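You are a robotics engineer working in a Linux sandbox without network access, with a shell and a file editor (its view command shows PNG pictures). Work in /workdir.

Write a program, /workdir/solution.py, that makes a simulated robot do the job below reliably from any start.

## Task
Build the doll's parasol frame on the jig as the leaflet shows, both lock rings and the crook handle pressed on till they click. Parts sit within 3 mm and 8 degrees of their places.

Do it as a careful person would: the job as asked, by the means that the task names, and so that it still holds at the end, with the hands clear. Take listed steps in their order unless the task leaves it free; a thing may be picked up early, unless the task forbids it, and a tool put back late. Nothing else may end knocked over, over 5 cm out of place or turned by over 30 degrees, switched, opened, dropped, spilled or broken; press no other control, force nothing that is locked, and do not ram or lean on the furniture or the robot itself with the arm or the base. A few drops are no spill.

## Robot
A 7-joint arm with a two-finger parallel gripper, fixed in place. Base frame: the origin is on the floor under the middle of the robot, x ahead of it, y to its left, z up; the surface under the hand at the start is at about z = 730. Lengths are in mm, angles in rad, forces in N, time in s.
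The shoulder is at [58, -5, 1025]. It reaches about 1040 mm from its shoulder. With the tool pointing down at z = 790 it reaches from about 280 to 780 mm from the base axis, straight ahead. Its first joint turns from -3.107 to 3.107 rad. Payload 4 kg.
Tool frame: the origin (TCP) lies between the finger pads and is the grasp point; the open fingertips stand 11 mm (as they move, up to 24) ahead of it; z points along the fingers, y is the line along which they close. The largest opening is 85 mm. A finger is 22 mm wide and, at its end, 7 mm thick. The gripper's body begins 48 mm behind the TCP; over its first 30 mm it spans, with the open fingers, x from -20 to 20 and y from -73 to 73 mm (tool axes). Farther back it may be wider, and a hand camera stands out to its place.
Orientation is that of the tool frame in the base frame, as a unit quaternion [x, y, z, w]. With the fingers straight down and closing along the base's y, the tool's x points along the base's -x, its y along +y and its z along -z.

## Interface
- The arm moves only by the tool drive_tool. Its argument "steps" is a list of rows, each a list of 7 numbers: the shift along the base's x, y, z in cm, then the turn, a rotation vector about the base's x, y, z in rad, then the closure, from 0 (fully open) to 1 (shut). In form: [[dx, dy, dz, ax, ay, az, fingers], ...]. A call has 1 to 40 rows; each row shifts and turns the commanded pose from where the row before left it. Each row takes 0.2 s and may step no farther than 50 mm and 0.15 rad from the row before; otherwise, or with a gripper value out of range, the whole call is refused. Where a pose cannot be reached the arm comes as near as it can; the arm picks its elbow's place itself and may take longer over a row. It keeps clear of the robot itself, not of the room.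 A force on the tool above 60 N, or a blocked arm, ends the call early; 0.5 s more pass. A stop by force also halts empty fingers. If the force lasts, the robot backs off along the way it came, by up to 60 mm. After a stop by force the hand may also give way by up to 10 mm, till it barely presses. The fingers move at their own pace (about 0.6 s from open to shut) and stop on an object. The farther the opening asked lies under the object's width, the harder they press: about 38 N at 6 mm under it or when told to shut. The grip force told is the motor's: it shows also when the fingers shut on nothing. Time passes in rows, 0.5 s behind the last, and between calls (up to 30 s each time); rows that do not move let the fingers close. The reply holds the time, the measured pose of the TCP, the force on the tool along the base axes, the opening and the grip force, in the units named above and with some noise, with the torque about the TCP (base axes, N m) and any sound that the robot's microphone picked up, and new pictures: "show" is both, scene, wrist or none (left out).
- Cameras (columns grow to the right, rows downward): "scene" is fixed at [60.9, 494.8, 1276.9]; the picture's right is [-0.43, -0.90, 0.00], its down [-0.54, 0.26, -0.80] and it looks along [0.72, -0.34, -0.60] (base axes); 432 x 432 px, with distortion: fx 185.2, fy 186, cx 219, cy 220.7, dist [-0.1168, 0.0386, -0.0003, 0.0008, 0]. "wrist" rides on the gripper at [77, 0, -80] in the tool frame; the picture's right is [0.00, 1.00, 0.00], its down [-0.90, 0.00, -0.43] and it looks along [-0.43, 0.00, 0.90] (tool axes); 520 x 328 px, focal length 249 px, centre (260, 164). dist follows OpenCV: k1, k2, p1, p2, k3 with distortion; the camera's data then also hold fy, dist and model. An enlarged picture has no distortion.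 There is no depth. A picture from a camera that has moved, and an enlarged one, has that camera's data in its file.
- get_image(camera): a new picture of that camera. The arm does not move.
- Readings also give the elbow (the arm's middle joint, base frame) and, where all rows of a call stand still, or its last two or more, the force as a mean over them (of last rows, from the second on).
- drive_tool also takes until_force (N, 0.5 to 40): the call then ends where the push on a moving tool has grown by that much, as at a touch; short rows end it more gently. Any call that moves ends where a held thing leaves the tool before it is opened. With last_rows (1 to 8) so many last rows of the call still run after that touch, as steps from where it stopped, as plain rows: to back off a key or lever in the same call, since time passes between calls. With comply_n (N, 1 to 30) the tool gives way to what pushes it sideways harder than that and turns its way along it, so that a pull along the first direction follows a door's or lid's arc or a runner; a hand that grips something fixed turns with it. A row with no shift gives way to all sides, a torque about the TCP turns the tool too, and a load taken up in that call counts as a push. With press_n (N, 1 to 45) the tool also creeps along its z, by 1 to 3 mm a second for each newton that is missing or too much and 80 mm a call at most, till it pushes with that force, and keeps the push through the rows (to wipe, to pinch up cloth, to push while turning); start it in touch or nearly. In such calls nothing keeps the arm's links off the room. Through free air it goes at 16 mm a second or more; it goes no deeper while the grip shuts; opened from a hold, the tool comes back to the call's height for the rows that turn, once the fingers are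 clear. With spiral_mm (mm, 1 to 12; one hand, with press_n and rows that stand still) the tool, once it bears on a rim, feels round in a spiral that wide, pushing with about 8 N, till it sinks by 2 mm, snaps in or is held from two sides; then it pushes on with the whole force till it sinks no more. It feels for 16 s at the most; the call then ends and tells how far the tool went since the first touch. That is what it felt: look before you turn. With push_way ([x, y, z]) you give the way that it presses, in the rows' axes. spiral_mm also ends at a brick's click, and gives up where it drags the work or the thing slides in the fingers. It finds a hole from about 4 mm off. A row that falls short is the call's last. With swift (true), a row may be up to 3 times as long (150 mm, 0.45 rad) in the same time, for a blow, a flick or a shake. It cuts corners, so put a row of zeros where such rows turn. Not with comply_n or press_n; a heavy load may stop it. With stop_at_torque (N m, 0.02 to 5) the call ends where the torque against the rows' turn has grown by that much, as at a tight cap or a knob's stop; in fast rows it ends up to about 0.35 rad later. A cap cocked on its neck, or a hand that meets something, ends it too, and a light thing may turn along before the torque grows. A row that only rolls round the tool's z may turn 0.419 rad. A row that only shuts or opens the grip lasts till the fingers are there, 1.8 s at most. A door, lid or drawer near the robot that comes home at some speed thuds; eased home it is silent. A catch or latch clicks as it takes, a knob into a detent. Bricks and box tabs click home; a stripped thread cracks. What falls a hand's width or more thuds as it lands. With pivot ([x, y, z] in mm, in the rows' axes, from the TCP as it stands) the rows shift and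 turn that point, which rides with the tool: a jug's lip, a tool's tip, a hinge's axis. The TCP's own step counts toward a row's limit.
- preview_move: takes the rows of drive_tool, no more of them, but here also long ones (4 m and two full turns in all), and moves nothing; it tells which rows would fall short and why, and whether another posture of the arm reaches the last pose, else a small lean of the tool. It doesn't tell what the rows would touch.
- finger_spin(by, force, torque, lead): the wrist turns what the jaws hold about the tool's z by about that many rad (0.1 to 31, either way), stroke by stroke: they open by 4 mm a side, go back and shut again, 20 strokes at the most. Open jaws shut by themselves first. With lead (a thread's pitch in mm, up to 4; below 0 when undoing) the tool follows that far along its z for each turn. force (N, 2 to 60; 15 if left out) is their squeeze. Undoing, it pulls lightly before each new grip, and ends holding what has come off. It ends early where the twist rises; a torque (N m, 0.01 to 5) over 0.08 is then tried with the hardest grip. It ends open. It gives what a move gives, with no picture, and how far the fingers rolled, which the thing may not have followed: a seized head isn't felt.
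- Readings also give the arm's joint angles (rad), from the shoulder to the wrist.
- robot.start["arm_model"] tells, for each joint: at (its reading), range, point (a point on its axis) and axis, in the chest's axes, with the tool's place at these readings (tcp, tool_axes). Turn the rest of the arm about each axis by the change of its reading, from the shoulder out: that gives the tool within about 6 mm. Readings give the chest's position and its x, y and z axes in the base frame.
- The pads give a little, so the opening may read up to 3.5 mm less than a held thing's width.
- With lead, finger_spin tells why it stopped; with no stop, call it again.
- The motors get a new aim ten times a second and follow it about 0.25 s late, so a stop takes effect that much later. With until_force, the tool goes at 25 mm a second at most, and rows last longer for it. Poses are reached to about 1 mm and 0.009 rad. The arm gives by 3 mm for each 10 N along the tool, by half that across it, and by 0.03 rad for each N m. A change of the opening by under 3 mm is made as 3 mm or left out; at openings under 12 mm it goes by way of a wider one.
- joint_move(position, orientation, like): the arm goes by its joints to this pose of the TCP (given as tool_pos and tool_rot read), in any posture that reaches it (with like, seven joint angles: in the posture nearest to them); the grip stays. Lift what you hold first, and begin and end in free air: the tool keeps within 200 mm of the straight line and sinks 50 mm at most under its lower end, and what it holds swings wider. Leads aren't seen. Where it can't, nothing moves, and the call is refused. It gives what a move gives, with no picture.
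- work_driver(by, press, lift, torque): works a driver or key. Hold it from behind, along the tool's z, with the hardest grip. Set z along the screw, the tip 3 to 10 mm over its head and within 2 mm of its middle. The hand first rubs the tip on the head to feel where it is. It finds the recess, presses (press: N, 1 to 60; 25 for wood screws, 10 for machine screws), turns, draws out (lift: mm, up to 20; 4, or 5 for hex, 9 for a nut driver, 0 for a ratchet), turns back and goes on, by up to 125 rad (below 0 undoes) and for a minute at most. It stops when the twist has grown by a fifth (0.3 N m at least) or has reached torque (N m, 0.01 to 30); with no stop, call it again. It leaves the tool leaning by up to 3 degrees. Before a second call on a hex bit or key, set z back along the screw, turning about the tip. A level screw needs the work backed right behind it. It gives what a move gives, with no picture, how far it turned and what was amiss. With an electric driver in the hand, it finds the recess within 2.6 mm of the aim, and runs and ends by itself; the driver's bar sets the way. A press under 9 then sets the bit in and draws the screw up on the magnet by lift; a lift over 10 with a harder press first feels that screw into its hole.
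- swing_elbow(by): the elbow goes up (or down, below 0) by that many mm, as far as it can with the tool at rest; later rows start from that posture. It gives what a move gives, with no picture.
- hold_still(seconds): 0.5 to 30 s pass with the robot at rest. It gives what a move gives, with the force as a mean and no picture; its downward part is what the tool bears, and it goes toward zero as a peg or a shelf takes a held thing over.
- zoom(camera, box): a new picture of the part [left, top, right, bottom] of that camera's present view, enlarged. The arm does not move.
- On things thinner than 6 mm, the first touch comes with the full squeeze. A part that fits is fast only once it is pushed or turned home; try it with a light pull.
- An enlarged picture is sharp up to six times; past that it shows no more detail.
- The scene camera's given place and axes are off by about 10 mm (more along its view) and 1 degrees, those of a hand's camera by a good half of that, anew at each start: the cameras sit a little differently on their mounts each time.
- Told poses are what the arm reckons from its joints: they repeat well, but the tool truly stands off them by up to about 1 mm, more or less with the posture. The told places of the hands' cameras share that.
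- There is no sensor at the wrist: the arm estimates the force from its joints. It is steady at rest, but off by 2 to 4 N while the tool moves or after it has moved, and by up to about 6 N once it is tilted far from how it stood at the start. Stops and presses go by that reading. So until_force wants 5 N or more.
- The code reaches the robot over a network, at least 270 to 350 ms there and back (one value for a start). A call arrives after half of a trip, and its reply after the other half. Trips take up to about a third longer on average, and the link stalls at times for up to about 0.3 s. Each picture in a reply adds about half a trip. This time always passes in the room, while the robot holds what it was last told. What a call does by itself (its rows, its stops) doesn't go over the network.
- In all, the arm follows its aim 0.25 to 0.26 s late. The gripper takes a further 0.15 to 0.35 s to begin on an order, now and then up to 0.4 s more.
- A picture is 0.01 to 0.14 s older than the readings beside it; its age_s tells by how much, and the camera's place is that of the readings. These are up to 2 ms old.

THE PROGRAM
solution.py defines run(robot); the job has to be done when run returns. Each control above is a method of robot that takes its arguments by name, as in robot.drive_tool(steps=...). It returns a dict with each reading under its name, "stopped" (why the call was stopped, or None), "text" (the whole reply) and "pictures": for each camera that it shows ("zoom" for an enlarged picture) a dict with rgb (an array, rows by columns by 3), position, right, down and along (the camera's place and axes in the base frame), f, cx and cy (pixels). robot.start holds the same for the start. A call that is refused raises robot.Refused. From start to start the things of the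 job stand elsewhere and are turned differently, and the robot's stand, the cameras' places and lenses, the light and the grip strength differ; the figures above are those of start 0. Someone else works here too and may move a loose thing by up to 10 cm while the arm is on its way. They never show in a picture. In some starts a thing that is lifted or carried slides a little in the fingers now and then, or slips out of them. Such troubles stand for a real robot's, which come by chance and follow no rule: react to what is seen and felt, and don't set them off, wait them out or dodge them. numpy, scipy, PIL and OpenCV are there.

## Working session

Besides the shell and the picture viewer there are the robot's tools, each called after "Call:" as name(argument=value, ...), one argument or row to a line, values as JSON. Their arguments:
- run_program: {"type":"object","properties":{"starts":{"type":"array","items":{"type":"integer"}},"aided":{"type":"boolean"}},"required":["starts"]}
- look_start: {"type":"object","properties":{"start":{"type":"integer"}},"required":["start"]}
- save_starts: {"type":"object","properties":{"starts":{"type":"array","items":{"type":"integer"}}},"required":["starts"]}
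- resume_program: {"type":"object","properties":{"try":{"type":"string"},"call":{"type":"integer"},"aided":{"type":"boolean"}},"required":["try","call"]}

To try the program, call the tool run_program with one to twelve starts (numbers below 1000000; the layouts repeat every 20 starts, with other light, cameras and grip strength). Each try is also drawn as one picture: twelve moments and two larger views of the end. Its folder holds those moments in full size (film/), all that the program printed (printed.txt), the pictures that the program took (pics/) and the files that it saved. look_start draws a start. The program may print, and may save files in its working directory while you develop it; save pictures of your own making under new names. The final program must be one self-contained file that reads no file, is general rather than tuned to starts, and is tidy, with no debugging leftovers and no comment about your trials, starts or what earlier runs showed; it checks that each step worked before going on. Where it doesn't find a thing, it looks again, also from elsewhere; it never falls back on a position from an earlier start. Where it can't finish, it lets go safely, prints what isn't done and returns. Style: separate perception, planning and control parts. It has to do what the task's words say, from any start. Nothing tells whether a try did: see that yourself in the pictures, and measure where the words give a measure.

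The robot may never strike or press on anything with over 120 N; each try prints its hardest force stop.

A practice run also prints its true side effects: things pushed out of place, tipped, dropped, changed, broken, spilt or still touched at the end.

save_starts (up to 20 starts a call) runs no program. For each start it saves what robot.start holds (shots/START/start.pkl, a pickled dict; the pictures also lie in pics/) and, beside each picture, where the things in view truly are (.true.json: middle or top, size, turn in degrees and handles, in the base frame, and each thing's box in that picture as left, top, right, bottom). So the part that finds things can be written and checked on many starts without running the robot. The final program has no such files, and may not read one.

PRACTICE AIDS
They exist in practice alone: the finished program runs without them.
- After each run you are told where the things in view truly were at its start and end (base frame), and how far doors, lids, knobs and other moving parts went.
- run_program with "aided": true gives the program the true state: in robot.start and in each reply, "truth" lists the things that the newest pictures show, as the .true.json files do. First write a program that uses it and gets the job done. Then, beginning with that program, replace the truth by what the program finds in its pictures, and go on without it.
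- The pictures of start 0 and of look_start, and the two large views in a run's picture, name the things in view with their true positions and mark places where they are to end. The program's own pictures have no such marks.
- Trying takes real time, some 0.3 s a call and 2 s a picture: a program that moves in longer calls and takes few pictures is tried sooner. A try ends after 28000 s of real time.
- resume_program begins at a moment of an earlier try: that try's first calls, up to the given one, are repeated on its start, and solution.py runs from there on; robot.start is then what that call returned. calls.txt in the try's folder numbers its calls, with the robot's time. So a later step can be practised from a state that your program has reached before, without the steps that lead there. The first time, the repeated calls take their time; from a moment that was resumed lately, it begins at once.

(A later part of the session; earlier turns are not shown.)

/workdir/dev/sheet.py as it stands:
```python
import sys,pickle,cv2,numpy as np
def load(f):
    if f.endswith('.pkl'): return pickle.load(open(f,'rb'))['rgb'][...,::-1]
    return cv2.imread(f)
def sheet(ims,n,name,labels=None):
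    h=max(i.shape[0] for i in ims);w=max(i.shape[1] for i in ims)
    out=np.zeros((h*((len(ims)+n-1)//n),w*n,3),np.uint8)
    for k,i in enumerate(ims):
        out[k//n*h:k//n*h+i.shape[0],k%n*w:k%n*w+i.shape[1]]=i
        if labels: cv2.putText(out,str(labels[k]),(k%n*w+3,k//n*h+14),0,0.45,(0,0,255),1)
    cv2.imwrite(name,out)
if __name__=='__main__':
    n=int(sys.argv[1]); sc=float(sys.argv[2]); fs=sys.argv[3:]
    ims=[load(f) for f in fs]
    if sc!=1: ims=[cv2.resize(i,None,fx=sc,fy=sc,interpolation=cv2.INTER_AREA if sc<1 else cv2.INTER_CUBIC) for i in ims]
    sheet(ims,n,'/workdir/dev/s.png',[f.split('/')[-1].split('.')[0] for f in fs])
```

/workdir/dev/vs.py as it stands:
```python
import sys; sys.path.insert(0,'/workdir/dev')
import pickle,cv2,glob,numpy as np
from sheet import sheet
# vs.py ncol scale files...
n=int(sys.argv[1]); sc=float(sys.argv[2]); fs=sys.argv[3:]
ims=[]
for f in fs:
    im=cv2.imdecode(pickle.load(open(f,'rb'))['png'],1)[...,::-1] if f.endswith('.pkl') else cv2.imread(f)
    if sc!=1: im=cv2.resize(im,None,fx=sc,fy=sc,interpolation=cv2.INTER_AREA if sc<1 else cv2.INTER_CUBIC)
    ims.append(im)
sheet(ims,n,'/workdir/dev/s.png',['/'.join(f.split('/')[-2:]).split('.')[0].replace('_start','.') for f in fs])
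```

View /workdir/dev/ends.png

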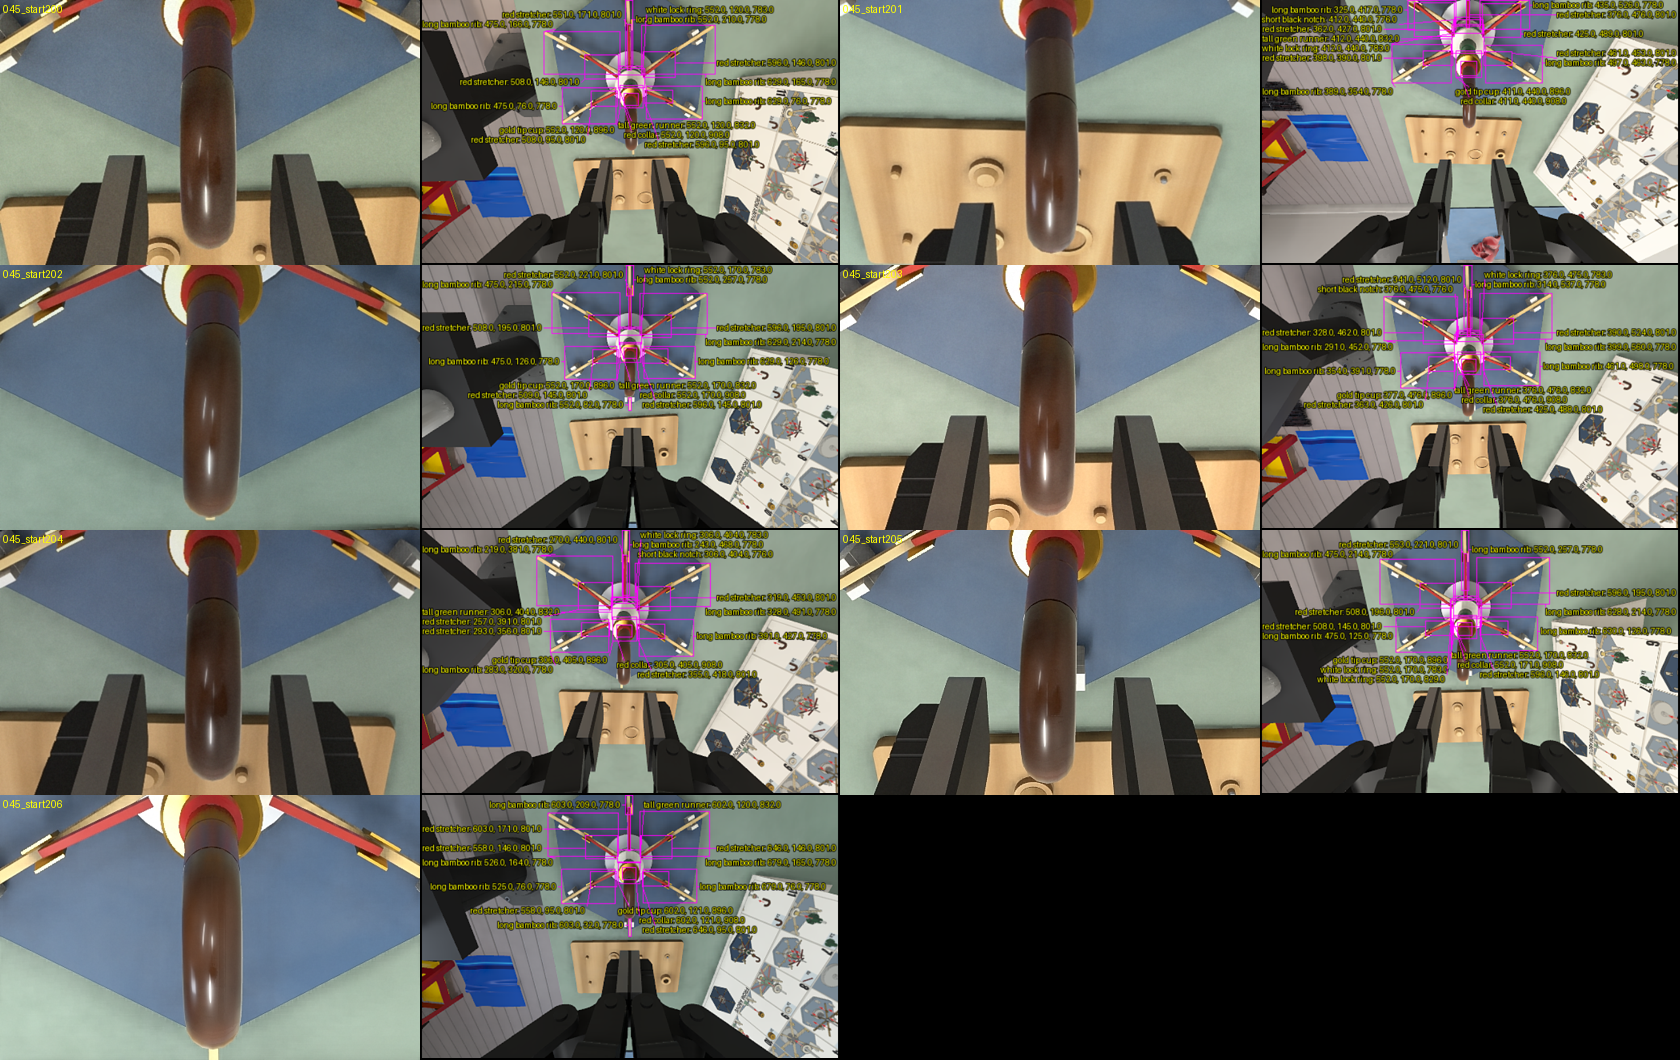

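```bash
cd /workdir && for d in runs/045_start*; do echo $d: $(cat $d/printed.txt | tr '\n' '|'); done
```

```text
runs/045_start200: The frame is built.|
runs/045_start201: The frame is built.|
runs/045_start202: The frame is built.|
runs/045_start203: The frame is built.|
runs/045_start204: The frame is built.|
runs/045_start205: The frame is built.|
runs/045_start206: The frame is built.|
```

Call:
run_program(
  starts=[207,208,209,210,211,212,213],
  aided=false,
)

```text
start 207: the program ran to its end; ended at 1201 s after 435 calls; force stops 0; side effects: none; picture: runs/046_start207/film.png
truly, at the start (base frame, mm): short black notch middle [515.0, 98.0, 750.0], turned 95.0 degrees; yellow stop sleeve middle [597.0, 275.0, 753.0], turned -37.0 degrees; tall green runner middle [575.0, 47.0, 759.0], turned 136.0 degrees; gold tip cup middle [725.0, 215.0, 743.0], turned -117.0 degrees; red collar middle [639.0, 331.0, 751.0], turned -37.0 degrees; long bamboo rib middle [164.0, 744.0, 760.0], turned 45.0 degrees; long bamboo rib middle [188.0, 720.0, 760.0], turned 45.0 degrees; long bamboo rib middle [213.0, 696.0, 760.0], turned 45.0 degrees; long bamboo rib middle [237.0, 673.0, 760.0], turned 45.0 degrees; long bamboo rib middle [261.0, 649.0, 760.0], turned 45.0 degrees; long bamboo rib middle [285.0, 625.0, 760.0], turned 45.0 degrees; white lock ring middle [556.0, 219.0, 752.0], turned -37.0 degrees; white lock ring middle [623.0, 169.0, 752.0], turned -37.0 degrees; crook handle middle [713.0, 276.0, 774.0], turned -37.0 degrees; blue frame jig middle [412.0, 440.0, 830.0], turned -45.0 degrees; hub board middle [610.0, 222.0, 743.0], turned -37.0 degrees
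truly, at the end (base frame, mm): short black notch middle [412.0, 440.0, 776.0], turned -165.0 degrees; tall green runner middle [412.0, 440.0, 832.0], turned -165.0 degrees; gold tip cup middle [412.0, 440.0, 896.0], turned -107.0 degrees; red collar middle [412.0, 440.0, 908.0], turned 1.0 degrees; long bamboo rib middle [388.0, 354.0, 778.0], turned -105.0 degrees; red stretcher middle [399.0, 391.0, 801.0], turned -105.0 degrees; long bamboo rib middle [327.0, 417.0, 778.0], turned -165.0 degrees; red stretcher middle [363.0, 427.0, 801.0], turned -165.0 degrees; long bamboo rib middle [350.0, 502.0, 778.0], turned 135.0 degrees; red stretcher middle [376.0, 476.0, 801.0], turned 135.0 degrees; long bamboo rib middle [435.0, 527.0, 778.0], turned 75.0 degrees; red stretcher middle [425.0, 489.0, 801.0], turned 75.0 degrees; long bamboo rib middle [498.0, 464.0, 778.0], turned 15.0 degrees; red stretcher middle [460.0, 453.0, 801.0], turned 15.0 degrees; long bamboo rib middle [475.0, 377.0, 778.0], turned -45.0 degrees; white lock ring middle [412.0, 440.0, 783.0], turned -15.0 degrees
Setback: the stretcher isn't where it was
Setback: there is no free route
The frame is built.

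start 208: the program ran to its end; ended at 889 s after 362 calls; force stops 0; side effects: none; picture: runs/046_start208/film.png
truly, at the start (base frame, mm): short black notch middle [391.0, -94.0, 749.0], turned 14.0 degrees; yellow stop sleeve middle [589.0, -75.0, 753.0], turned -89.0 degrees; tall green runner middle [395.0, -172.0, 759.0], turned -174.0 degrees; gold tip cup middle [467.0, -249.0, 736.0], turned -139.0 degrees; red collar middle [659.0, -74.0, 751.0], turned -89.0 degrees; long bamboo rib middle [585.0, 566.0, 760.0], turned 4.0 degrees; red stretcher middle [447.0, 558.0, 755.0], turned 4.0 degrees; long bamboo rib middle [587.0, 533.0, 760.0], turned 4.0 degrees; red stretcher middle [449.0, 524.0, 755.0], turned 4.0 degrees; long bamboo rib middle [589.0, 499.0, 760.0], turned 4.0 degrees; red stretcher middle [451.0, 490.0, 755.0], turned 4.0 degrees; long bamboo rib middle [592.0, 465.0, 760.0], turned 4.0 degrees; red stretcher middle [453.0, 456.0, 755.0], turned 4.0 degrees; long bamboo rib middle [594.0, 431.0, 760.0], turned 4.0 degrees; red stretcher middle [455.0, 422.0, 755.0], turned 4.0 degrees; long bamboo rib middle [596.0, 397.0, 760.0], turned 4.0 degrees
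truly, at the end (base frame, mm): short black notch middle [552.0, 170.0, 776.0], turned 90.0 degrees; tall green runner middle [552.0, 170.0, 832.0], turned 90.0 degrees; gold tip cup middle [552.0, 171.0, 896.0], turned -93.0 degrees; red collar middle [552.0, 170.0, 908.0], turned -60.0 degrees; long bamboo rib middle [475.0, 126.0, 778.0], turned -150.0 degrees; red stretcher middle [508.0, 145.0, 801.0], turned -150.0 degrees; long bamboo rib middle [477.0, 214.0, 778.0], turned 150.0 degrees; red stretcher middle [509.0, 196.0, 801.0], turned 150.0 degrees; long bamboo rib middle [552.0, 259.0, 778.0], turned 90.0 degrees; red stretcher middle [553.0, 220.0, 801.0], turned 90.0 degrees; long bamboo rib middle [630.0, 215.0, 778.0], turned 30.0 degrees; red stretcher middle [596.0, 195.0, 801.0], turned 30.0 degrees; long bamboo rib middle [630.0, 126.0, 778.0], turned -30.0 degrees; red stretcher middle [596.0, 145.0, 801.0], turned -30.0 degrees; long bamboo rib middle [553.0, 81.0, 778.0], turned -90.0 degrees; red stretcher middle [552.0, 120.0, 801.0], turned -90.0 degrees
The frame is built.

start 209: the program ran to its end; ended at 860 s after 356 calls; force stops 0; side effects: none; picture: runs/046_start209/film.png
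truly, at the start (base frame, mm): short black notch middle [442.0, -73.0, 754.0], turned -90.0 degrees; yellow stop sleeve middle [582.0, -73.0, 753.0], turned -90.0 degrees; tall green runner middle [442.0, -236.0, 752.0], turned 33.0 degrees; gold tip cup middle [373.0, -148.0, 736.0], turned 105.0 degrees; long bamboo rib middle [598.0, 589.0, 760.0], turned 3.0 degrees; red stretcher middle [459.0, 583.0, 755.0], turned 3.0 degrees; long bamboo rib middle [600.0, 555.0, 760.0], turned 3.0 degrees; red stretcher middle [461.0, 549.0, 755.0], turned 3.0 degrees; long bamboo rib middle [601.0, 521.0, 760.0], turned 3.0 degrees; red stretcher middle [462.0, 515.0, 755.0], turned 3.0 degrees; long bamboo rib middle [603.0, 487.0, 760.0], turned 3.0 degrees; red stretcher middle [464.0, 481.0, 755.0], turned 3.0 degrees; long bamboo rib middle [604.0, 453.0, 760.0], turned 3.0 degrees; red stretcher middle [466.0, 447.0, 755.0], turned 3.0 degrees; long bamboo rib middle [606.0, 419.0, 760.0], turned 3.0 degrees; red stretcher middle [467.0, 413.0, 755.0], turned 3.0 degrees
truly, at the end (base frame, mm): short black notch middle [552.0, 170.0, 776.0], turned -30.0 degrees; tall green runner middle [552.0, 170.0, 832.0], turned 90.0 degrees; gold tip cup middle [552.0, 170.0, 896.0], turned 154.0 degrees; red collar middle [552.0, 170.0, 908.0], turned -75.0 degrees; long bamboo rib middle [475.0, 126.0, 778.0], turned -149.0 degrees; red stretcher middle [508.0, 145.0, 801.0], turned -150.0 degrees; long bamboo rib middle [476.0, 215.0, 778.0], turned 150.0 degrees; red stretcher middle [508.0, 195.0, 801.0], turned 150.0 degrees; long bamboo rib middle [552.0, 258.0, 778.0], turned 90.0 degrees; red stretcher middle [552.0, 221.0, 801.0], turned 90.0 degrees; long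 bamboo rib middle [629.0, 215.0, 778.0], turned 30.0 degrees; red stretcher middle [596.0, 196.0, 801.0], turned 30.0 degrees; long bamboo rib middle [629.0, 126.0, 778.0], turned -30.0 degrees; red stretcher middle [596.0, 145.0, 801.0], turned -30.0 degrees; long bamboo rib middle [552.0, 81.0, 778.0], turned -90.0 degrees; red stretcher middle [552.0, 120.0, 801.0], turned -90.0 degrees
The frame is built.

start 210: the program ran to its end; ended at 935 s after 384 calls; force stops 0; side effects: none; picture: runs/046_start210/film.png
truly, at the start (base frame, mm): short black notch middle [442.0, -73.0, 754.0], turned -90.0 degrees; tall green runner middle [533.0, -241.0, 752.0], turned -85.0 degrees; gold tip cup middle [730.0, -117.0, 736.0], turned 156.0 degrees; long bamboo rib middle [601.0, 573.0, 760.0], turned -7.0 degrees; red stretcher middle [463.0, 589.0, 755.0], turned -7.0 degrees; long bamboo rib middle [597.0, 540.0, 760.0], turned -7.0 degrees; red stretcher middle [460.0, 555.0, 755.0], turned -7.0 degrees; long bamboo rib middle [593.0, 506.0, 760.0], turned -7.0 degrees; red stretcher middle [456.0, 522.0, 755.0], turned -7.0 degrees; long bamboo rib middle [590.0, 472.0, 760.0], turned -7.0 degrees; red stretcher middle [452.0, 488.0, 755.0], turned -7.0 degrees; long bamboo rib middle [586.0, 438.0, 760.0], turned -7.0 degrees; red stretcher middle [448.0, 454.0, 755.0], turned -7.0 degrees; long bamboo rib middle [582.0, 405.0, 760.0], turned -7.0 degrees; red stretcher middle [444.0, 420.0, 755.0], turned -7.0 degrees; white lock ring middle [512.0, -73.0, 752.0], turned -90.0 degrees
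truly, at the end (base frame, mm): short black notch middle [552.0, 171.0, 776.0], turned -90.0 degrees; tall green runner middle [552.0, 171.0, 832.0], turned -32.0 degrees; gold tip cup middle [552.0, 171.0, 896.0], turned -115.0 degrees; red collar middle [552.0, 171.0, 908.0], turned -75.0 degrees; long bamboo rib middle [476.0, 127.0, 778.0], turned -150.0 degrees; red stretcher middle [508.0, 145.0, 801.0], turned -150.0 degrees; long bamboo rib middle [475.0, 215.0, 778.0], turned 150.0 degrees; red stretcher middle [508.0, 196.0, 801.0], turned 150.0 degrees; long bamboo rib middle [552.0, 259.0, 778.0], turned 90.0 degrees; red stretcher middle [552.0, 221.0, 801.0], turned 91.0 degrees; long bamboo rib middle [630.0, 215.0, 778.0], turned 30.0 degrees; red stretcher middle [596.0, 196.0, 801.0], turned 30.0 degrees; long bamboo rib middle [629.0, 127.0, 778.0], turned -30.0 degrees; red stretcher middle [596.0, 145.0, 801.0], turned -30.0 degrees; long bamboo rib middle [553.0, 82.0, 778.0], turned -90.0 degrees; white lock ring middle [552.0, 171.0, 783.0], turned -74.0 degrees
The frame is built.

start 211: the program ran to its end; ended at 927 s after 392 calls; force stops 0; side effects: none; picture: runs/046_start211/film.png
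truly, at the start (base frame, mm): short black notch middle [454.0, 74.0, 742.0], turned -135.0 degrees; yellow stop sleeve middle [499.0, 325.0, 753.0], turned -45.0 degrees; tall green runner middle [575.0, 176.0, 752.0], turned -115.0 degrees; gold tip cup middle [598.0, 247.0, 748.0], turned -150.0 degrees; red collar middle [548.0, 374.0, 751.0], turned -45.0 degrees; long bamboo rib middle [74.0, 822.0, 760.0], turned 37.0 degrees; red stretcher middle [-37.0, 739.0, 755.0], turned 37.0 degrees; long bamboo rib middle [94.0, 795.0, 760.0], turned 37.0 degrees; red stretcher middle [-17.0, 712.0, 755.0], turned 37.0 degrees; long bamboo rib middle [114.0, 768.0, 760.0], turned 37.0 degrees; red stretcher middle [3.0, 684.0, 755.0], turned 37.0 degrees; long bamboo rib middle [135.0, 740.0, 760.0], turned 37.0 degrees; red stretcher middle [24.0, 657.0, 755.0], turned 37.0 degrees; long bamboo rib middle [155.0, 713.0, 760.0], turned 37.0 degrees; red stretcher middle [44.0, 630.0, 755.0], turned 37.0 degrees; long bamboo rib middle [175.0, 686.0, 760.0], turned 37.0 degrees
truly, at the end (base frame, mm): short black notch middle [305.0, 475.0, 776.0], turned -104.0 degrees; tall green runner middle [306.0, 475.0, 832.0], turned -45.0 degrees; gold tip cup middle [305.0, 475.0, 896.0], turned -112.0 degrees; red collar middle [306.0, 475.0, 908.0], turned -15.0 degrees; long bamboo rib middle [283.0, 389.0, 778.0], turned -105.0 degrees; red stretcher middle [293.0, 426.0, 801.0], turned -105.0 degrees; long bamboo rib middle [219.0, 453.0, 778.0], turned -165.0 degrees; red stretcher middle [257.0, 463.0, 801.0], turned -165.0 degrees; long bamboo rib middle [242.0, 538.0, 778.0], turned 135.0 degrees; red stretcher middle [270.0, 511.0, 801.0], turned 136.0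 degrees; long bamboo rib middle [328.0, 561.0, 778.0], turned 75.0 degrees; red stretcher middle [319.0, 524.0, 801.0], turned 75.0 degrees; long bamboo rib middle [391.0, 499.0, 778.0], turned 15.0 degrees; red stretcher middle [355.0, 489.0, 801.0], turned 15.0 degrees; long bamboo rib middle [368.0, 413.0, 778.0], turned -45.0 degrees; white lock ring middle [305.0, 475.0, 783.0], turned -28.0 degrees
Setback: the runner isn't where it was
The frame is built.

start 212: the program ran to its end; ended at 861 s after 355 calls; force stops 0; side effects: none; picture: runs/046_start212/film.png
truly, at the start (base frame, mm): short black notch middle [532.0, 121.0, 742.0], turned -63.0 degrees; yellow stop sleeve middle [532.0, 350.0, 753.0], turned -43.0 degrees; tall green runner middle [606.0, 193.0, 752.0], turned -112.0 degrees; gold tip cup middle [588.0, 333.0, 748.0], turned 99.0 degrees; red collar middle [580.0, 402.0, 751.0], turned -43.0 degrees; long bamboo rib middle [75.0, 807.0, 760.0], turned 46.0 degrees; long bamboo rib middle [100.0, 783.0, 760.0], turned 46.0 degrees; long bamboo rib middle [124.0, 760.0, 760.0], turned 46.0 degrees; long bamboo rib middle [149.0, 736.0, 760.0], turned 46.0 degrees; long bamboo rib middle [173.0, 713.0, 760.0], turned 46.0 degrees; long bamboo rib middle [198.0, 689.0, 760.0], turned 46.0 degrees; white lock ring middle [485.0, 299.0, 752.0], turned -43.0 degrees; white lock ring middle [547.0, 242.0, 752.0], turned -43.0 degrees; crook handle middle [647.0, 340.0, 774.0], turned -43.0 degrees; hub board middle [540.0, 296.0, 743.0], turned -43.0 degrees; blue frame jig middle [341.0, 511.0, 830.0], turned -45.0 degrees
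truly, at the end (base frame, mm): tall green runner middle [341.0, 510.0, 832.0], turned -45.0 degrees; gold tip cup middle [341.0, 511.0, 896.0], turned 145.0 degrees; red collar middle [341.0, 511.0, 908.0], turned -15.0 degrees; long bamboo rib middle [318.0, 425.0, 778.0], turned -105.0 degrees; red stretcher middle [328.0, 462.0, 801.0], turned -105.0 degrees; long bamboo rib middle [255.0, 488.0, 778.0], turned -165.0 degrees; red stretcher middle [292.0, 498.0, 801.0], turned -165.0 degrees; long bamboo rib middle [278.0, 574.0, 778.0], turned 135.0 degrees; red stretcher middle [305.0, 546.0, 801.0], turned 135.0 degrees; long bamboo rib middle [364.0, 596.0, 778.0], turned 75.0 degrees; red stretcher middle [354.0, 559.0, 801.0], turned 75.0 degrees; long bamboo rib middle [427.0, 534.0, 778.0], turned 15.0 degrees; red stretcher middle [390.0, 524.0, 801.0], turned 15.0 degrees; long bamboo rib middle [404.0, 448.0, 778.0], turned -45.0 degrees; white lock ring middle [341.0, 511.0, 783.0], turned -30.0 degrees; white lock ring middle [341.0, 510.0, 829.0], turned -15.0 degrees
The frame is built.

start 213: the program ran to its end; ended at 1496 s after 549 calls; force stops 0; side effects: none; picture: runs/046_start213/film.png
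truly, at the start (base frame, mm): short black notch middle [442.0, -73.0, 754.0], turned -90.0 degrees; yellow stop sleeve middle [582.0, -73.0, 753.0], turned -90.0 degrees; tall green runner middle [555.0, -233.0, 752.0], turned -32.0 degrees; gold tip cup middle [675.0, -247.0, 736.0], turned -117.0 degrees; long bamboo rib middle [587.0, 560.0, 760.0], turned -4.0 degrees; red stretcher middle [448.0, 571.0, 755.0], turned -4.0 degrees; long bamboo rib middle [584.0, 527.0, 760.0], turned -4.0 degrees; red stretcher middle [446.0, 537.0, 755.0], turned -4.0 degrees; long bamboo rib middle [582.0, 493.0, 760.0], turned -4.0 degrees; red stretcher middle [443.0, 503.0, 755.0], turned -4.0 degrees; long bamboo rib middle [579.0, 459.0, 760.0], turned -4.0 degrees; red stretcher middle [441.0, 469.0, 755.0], turned -4.0 degrees; long bamboo rib middle [577.0, 425.0, 760.0], turned -4.0 degrees; red stretcher middle [438.0, 435.0, 755.0], turned -4.0 degrees; long bamboo rib middle [574.0, 391.0, 760.0], turned -4.0 degrees; red stretcher middle [436.0, 401.0, 755.0], turned -4.0 degrees
truly, at the end (base frame, mm): short black notch middle [552.0, 170.0, 776.0], turned -90.0 degrees; yellow stop sleeve middle [582.0, -73.0, 753.0], turned -90.0 degrees; tall green runner middle [555.0, -233.0, 752.0], turned -32.0 degrees; gold tip cup middle [675.0, -247.0, 736.0], turned -117.0 degrees; red collar middle [652.0, -73.0, 751.0], turned -90.0 degrees; long bamboo rib middle [475.0, 126.0, 778.0], turned -150.0 degrees; red stretcher middle [448.0, 571.0, 755.0], turned -4.0 degrees; long bamboo rib middle [476.0, 215.0, 778.0], turned 150.0 degrees; red stretcher middle [446.0, 537.0, 755.0], turned -4.0 degrees; long bamboo rib middle [552.0, 260.0, 778.0], turned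 90.0 degrees; red stretcher middle [443.0, 503.0, 755.0], turned -4.0 degrees; long bamboo rib middle [629.0, 214.0, 778.0], turned 30.0 degrees; red stretcher middle [441.0, 469.0, 755.0], turned -4.0 degrees; long bamboo rib middle [630.0, 126.0, 778.0], turned -30.0 degrees; red stretcher middle [438.0, 435.0, 755.0], turned -4.0 degrees; long bamboo rib middle [552.0, 81.0, 778.0], turned -90.0 degrees
Setback: the lock ring slipped out of the fingers
Setback: the arm stopped on its way: stopped in row 26: the held thing left the tool; the commanded pose is now the measured one
Setback: the lock ring wouldn't go into its place
Setback: the lock ring isn't where it was
Setback: the lock ring wouldn't go into its place
Setback: the lock ring wouldn't go into its place
Setback: the lock ring wouldn't go into its place
Setback: the lock ring wouldn't go into its place
Stopped: the lock ring wouldn't go into its place
Not done: lock ring, sleeve, runner, stretcher, stretcher, stretcher, stretcher, stretcher, stretcher, lock ring, tip cup, collar, crook handle
```

View /workdir/runs/046_start213/film.png

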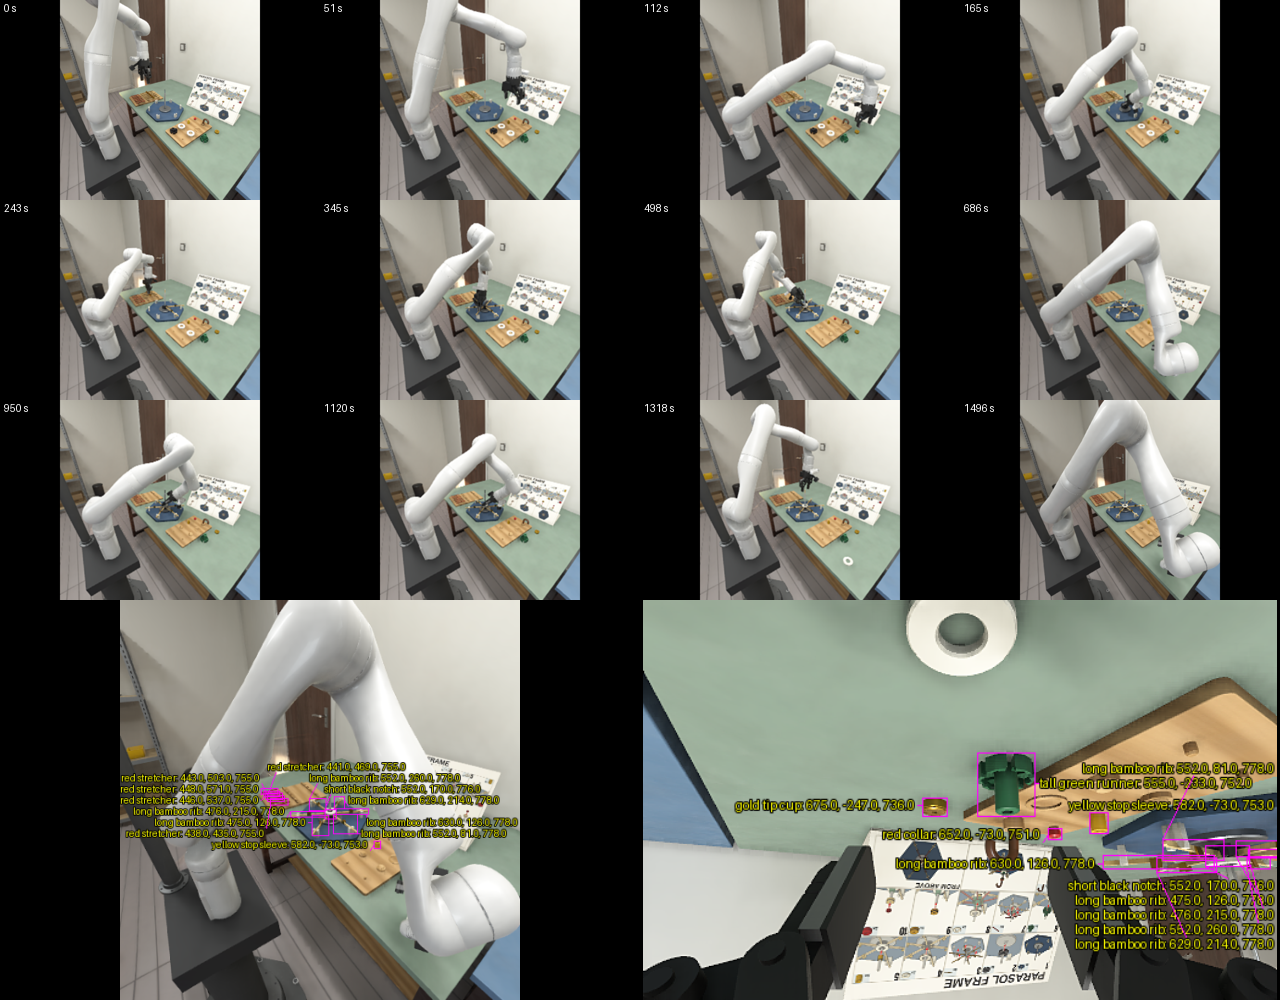

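```bash
cd /workdir; ls runs/046_start213/pics | grep png | tr '\n' ' '; awk '{print $1,$2,$4}' runs/046_start213/calls.txt | sed -n 150,330p | awk '$3!="drive_tool"' | tr '\n' ';'; cat dev/resume.py; cat dev/hooks.py | head -80
```

```text
000_scene.png 000_wrist.png 002_wrist.png 005_wrist.png 007_wrist.png 010_wrist.png 012_wrist.png 015_wrist.png 017_wrist.png 020_wrist.png 022_zoom.png 025_wrist.png 027_wrist.png 030_zoom.png 032_zoom.png 036_zoom.png 038_zoom.png 041_zoom.png 044_zoom.png 046_zoom.png 049_zoom.png 052_zoom.png 056_zoom.png 059_zoom.png 062_zoom.png 069_zoom.png 078_zoom.png 081_zoom.png 088_wrist.png 094_zoom.png 097_zoom.png 104_wrist.png 111_zoom.png 113_zoom.png 120_wrist.png 127_zoom.png 129_zoom.png 136_wrist.png 143_zoom.png 145_zoom.png 152_zoom.png 158_zoom.png 162_zoom.png 169_zoom.png 175_zoom.png 178_zoom.png 181_zoom.png 183_zoom.png 190_zoom.png 195_zoom.png 197_zoom.png 199_wrist.png 202_wrist.png 204_wrist.png 206_zoom.png 208_zoom.png 212_zoom.png 214_zoom.png 217_zoom.png 220_zoom.png 226_zoom.png 234_zoom.png 236_zoom.png 238_zoom.png 246_zoom.png 253_zoom.png 261_zoom.png 269_zoom.png 279_wrist.png 281_wrist.png 283_wrist.png 285_zoom.png 288_zoom.png 291_zoom.png 293_zoom.png 296_zoom.png 300_zoom.png 307_zoom.png 314_zoom.png 317_zoom.png 319_zoom.png 327_zoom.png 329_zoom.png 331_zoom.png 335_wrist.png 337_wrist.png 339_wrist.png 342_zoom.png 344_zoom.png 346_zoom.png 349_zoom.png 351_zoom.png 353_zoom.png 359_zoom.png 367_zoom.png 369_zoom.png 371_zoom.png 378_zoom.png 386_zoom.png 393_zoom.png 400_zoom.png 408_zoom.png 416_zoom.png 418_zoom.png 420_zoom.png 427_zoom.png 435_zoom.png 437_zoom.png 439_zoom.png 447_zoom.png 454_zoom.png 461_zoom.png 463_zoom.png 471_zoom.png 479_zoom.png 481_zoom.png 483_zoom.png 490_zoom.png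 492_zoom.png 499_zoom.png 501_zoom.png 503_zoom.png 510_zoom.png 518_zoom.png 525_zoom.png 532_zoom.png 541_zoom.png 543_zoom.png 545_zoom.png 551_zoom.png 558_zoom.png 560_zoom.png 562_zoom.png 570_zoom.png 577_zoom.png 584_zoom.png 591_zoom.png 599_zoom.png 150 365.8 zoom;152 372.3 zoom;158 389.1 zoom;163 399.8 zoom;165 404.1 zoom;167 407.8 get_image;169 416.7 get_image;171 420.6 get_image;173 426.0 zoom;175 434.2 zoom;178 447.5 zoom;180 451.7 zoom;183 462.6 zoom;185 471.6 zoom;191 487.9 zoom;198 508.9 zoom;200 513.1 zoom;202 516.9 zoom;209 535.6 zoom;216 554.6 zoom;223 573.6 zoom;230 592.8 zoom;239 622.6 get_image;241 626.8 get_image;243 635.2 get_image;245 638.1 zoom;246 641.0 swing_elbow;248 645.0 zoom;250 651.4 zoom;252 656.9 zoom;255 667.9 zoom;256 673.2 swing_elbow;259 684.7 zoom;265 700.9 zoom;272 721.2 zoom;274 725.4 zoom;276 734.0 zoom;284 750.9 zoom;286 755.5 zoom;288 763.3 zoom;291 768.9 get_image;293 773.1 get_image;295 781.9 get_image;296 785.1 swing_elbow;298 787.5 zoom;300 791.7 zoom;302 798.0 zoom;304 805.4 zoom;306 810.0 zoom;308 816.7 zoom;314 834.5 zoom;321 854.6 zoom;323 858.9 zoom;325 862.4 zoom;

# ---------------- dev resume ----------------
import glob
_SH={f.name:f for f in FIXTURES}
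_KI={k.name.replace(' ',''):k for k in KIT}
def _load(run,n):
    d=pickle.load(open('/workdir/runs/%s/v%03d.pkl'%(run,n),'rb')); d['rgb']=cv2.imdecode(d['png'],1); return d
def restore(robot,run,n,charts=11):
    d=_load(run,n)
    if 'wrist' not in robot.start.get('pictures',{}):
        robot.start.setdefault('pictures',{}).update(robot.get_image(camera='wrist')['pictures'])
    if 'tool_pos' not in robot.start or 'joint angles' not in robot.start:
        robot.start.update({k:v for k,v in robot.hold_still(seconds=0.5).items() if k!='pictures'})
    B=Builder(Arm(robot)); L=B.arm.lens; L.pose,L.told_places=d['lens'][0],[d['lens'][1]]*15; L.balance([View(_load(run,k),L,85) for k in range(1,8)])
    B.arm.asked_opening=d['asked']
    if d['grip']: B.grip=Grip(d['grip'][0],d['grip'][1],0,d['grip'][2]); B.dithers=iter(DITHER)
    for a,p,h,pl in d['state']:
        if a in _SH: B.fixtures[_SH[a]]=Body(_SH[a].shape,p)
        else:
            B.parts.append(Part(_KI[a].shape,p,in_hand=h,kind=_KI[a]))
            if pl is not None: B.done[LEAFLET_STEPS[pl]]=B.parts[-1]
    B.chart=Chart([View(_load(run,k),L,85) for k in range(1,charts+1)],*WORKSPACE)
    B.survey=lambda:None
    return B


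# ---------------- dev hooks ----------------
import pickle, time, sys
np.set_printoptions(precision=2, suppress=True, linewidth=200)
_log = open('log.txt', 'a', buffering=1)
def dlog(*a): _log.write(' '.join(map(str, a)) + '\n')
def D6(a, b): return twist_between(a, b) * [1, 1, 1, 57.3, 57.3, 57.3]
class Spy:
    def __init__(s, robot): s._r = robot; s.n = 0; s.t = 0; s.truth = None
    def __getattr__(s, name):
        f = getattr(s._r, name)
        if name in ('start', 'Refused'): return f
        def g(**kw):
            r = f(**kw); s.n += 1
            s.truth = r.get('truth')
            if 'tool_pos' in r:
                known = ('time', 'tool_pos', 'tool_rot', 'force', 'moment', 'width', 'gripper_force', 'joint angles', 'elbow', 'chest', 'stopped in')
                extra = [l for l in r['text'].split('\n') if l and not l.startswith(known) and not l.startswith(('truth', 'joints allow', 'mean force'))]
                st = kw.get('steps'); s.t = r['time']
                top = ' up%.0f' % (10 * np.cumsum(np.array(st)[:, 2]).max()) if st else ''
                dlog('  #%d %.1fs %s%s%s %s pos %s F %s w %.1f %s %s' % (s.n, r['time'], name, len(st) if st else '', top, {k: v for k, v in kw.items() if k not in ('steps', 'position', 'orientation', 'like')} or '', np.array(r['tool_pos']), np.array(r['force']), r['width'], (r['stopped'] or '').split(';')[0], ' | '.join(extra)[:200]))
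            return r
        return g
_fit = fit; _nfit = [0]
def _name(b):
    if getattr(b, 'kind', None): return b.kind.name.replace(' ', '')
    return {id(f.shape): f.name.replace(' ', '') for f in [*FIXTURES, *KIT]}.get(id(b.shape), 'body')
def _draw(v, bodies, others):
    im = (255 * (v.rgb[..., ::-1] / 255.) ** 0.75).astype(np.uint8).copy()
    for b in bodies:
        pts, px, n = v.edge_samples(b, [*bodies, *others], 4)
        if not len(pts): continue
        w, s = v.steps(px, n, 3); ok = (s * np.exp(-0.5 * w ** 2)).max(1) > 0.3
        for p, o in zip(np.round(px).astype(int), ok): im[p[1], p[0]] = (0, 255, 0) if o else (255, 0, 255)
    return im
def _save(views, bodies, others, caller):
    for k, v in enumerate(views):
        cv2.imwrite('f%03d%s_%s_%s.jpg' % (_nfit[0], 'abcdefghijklmnop'[k] if len(views) > 1 else '', caller, _name(bodies[0])), _draw(v, bodies, [o for o in others if o not in bodies]), [1, 92])
def fit(views, bodies, others=(), *a, **kw):
    caller = sys._getframe(1).f_code.co_name
    before = [b.pose for b in bodies]; out = _fit(views, bodies, others, *a, **kw)
    if caller in ('best_fit', 'judge', 'follow_in_hand'): return out
    _nfit[0] += 1
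    dlog('fit%d %s' % (_nfit[0], caller), *['%s %.2f d %s' % (_name(b), b.score, D6(p, b.pose)) for b, p in zip(bodies, before)])
    if caller == 'sight': dlog('    in hand off grip', D6(inverse(BUILDER[0].grip.pose), bodies[0].pose))
    if kw.get('lens_slack') is not None: dlog('  lens', D6(np.eye(4), views[0].lens.pose), 'told', D6(NOMINAL_MOUNT, views[0].lens.told))
    _save(views, bodies, others, caller)
    return out
_judge = judge; _trials = []
def judge(part, views, others, reach):
    caller = sys._getframe(1).f_code.co_name; before = part.pose
    w = _judge(part, views, others, reach)
    if caller in ('best_trial', 'follow_up'): _trials.append((w, part)); return w
    if caller == 'shows': caller = sys._getframe(2).f_code.co_name
    _nfit[0] += 1
    dlog('fit%d %s %s worth %.2f edge %.2f d %s' % (_nfit[0], caller, _name(part), w, part.score, D6(before, part.pose)))
    if caller != 'review' or w < 0.7: _save(views, [part], others, caller)
    return w
_locate = locate
def locate(kind, views, place, others):
    _trials.clear(); t = time.process_time(); p = _locate(kind, views, place, others); _nfit[0] += 1
    _trials.sort(key=lambda t: -t[0]); b = p or _trials[0][1]
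    dlog('fit%d locate %s %s mid %s up %s cpu %.1f |' % (_nfit[0], kind.name, 'FOUND' if p else 'none', b.middle, b.pose[2, :3], time.process_time() - t), *['%.2f/%.2f/%.0f%s' % (w, t.score, apart(kind, t.pose, b.pose), '*' * (t is p)) for w, t in _trials[:6]])
    _save(views, [b], others, 'locate')
    return p
_follow_up = follow_up
def follow_up(part, view, others):
    _trials.clear(); before = part.pose; ok = _follow_up(part, view, others); _nfit[0] += 1
    dlog('fit%d take %s %s d %s |' % (_nfit[0], _name(part), ok, D6(before, part.pose)), *['%.2f' % w for w, t in _trials])
    _save([view], [part], others, 'take')
    return ok
_polish = polish
def polish(part, views, others):
    _trials.clear(); t = time.process_time(); p = _polish(part, views, others); _nfit[0] += 1
    _trials.sort(key=lambda t: -t[0]); b = p or _trials[0][1]
    dlog('fit%d polish %s %s mid %s up %s moved %.0f cpu %.1f |' % (_nfit[0], part.kind.name, 'FOUND' if p else 'none', b.middle, b.pose[2, :3], apart(b.kind, b.pose, part.pose), time.process_time() - t), *['%.2f/%.2f' % (w, t.score) for w, t in _trials[:1]], 'rival', *['%.2f/%.0f' % (w, apart(b.kind, t.pose, b.pose)) for w, t in _trials if apart(b.kind, t.pose, b.pose) > 3][:2])
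    _save(views, [b], others, 'polish')
    return p
_best_fit = best_fit
```

```bash
cd /workdir && P=runs/046_start213/pics; python3 dev/vs.py 5 0.62 $P/183_zoom.png $P/190_zoom.png $P/195_zoom.png $P/197_zoom.png $P/199_wrist.png $P/202_wrist.png $P/204_wrist.png $P/206_zoom.png $P/208_zoom.png $P/212_zoom.png $P/214_zoom.png $P/217_zoom.png $P/220_zoom.png $P/226_zoom.png $P/234_zoom.png $P/236_zoom.png $P/238_zoom.png $P/246_zoom.png $P/253_zoom.png $P/261_zoom.png
```

```text
(no output)
```

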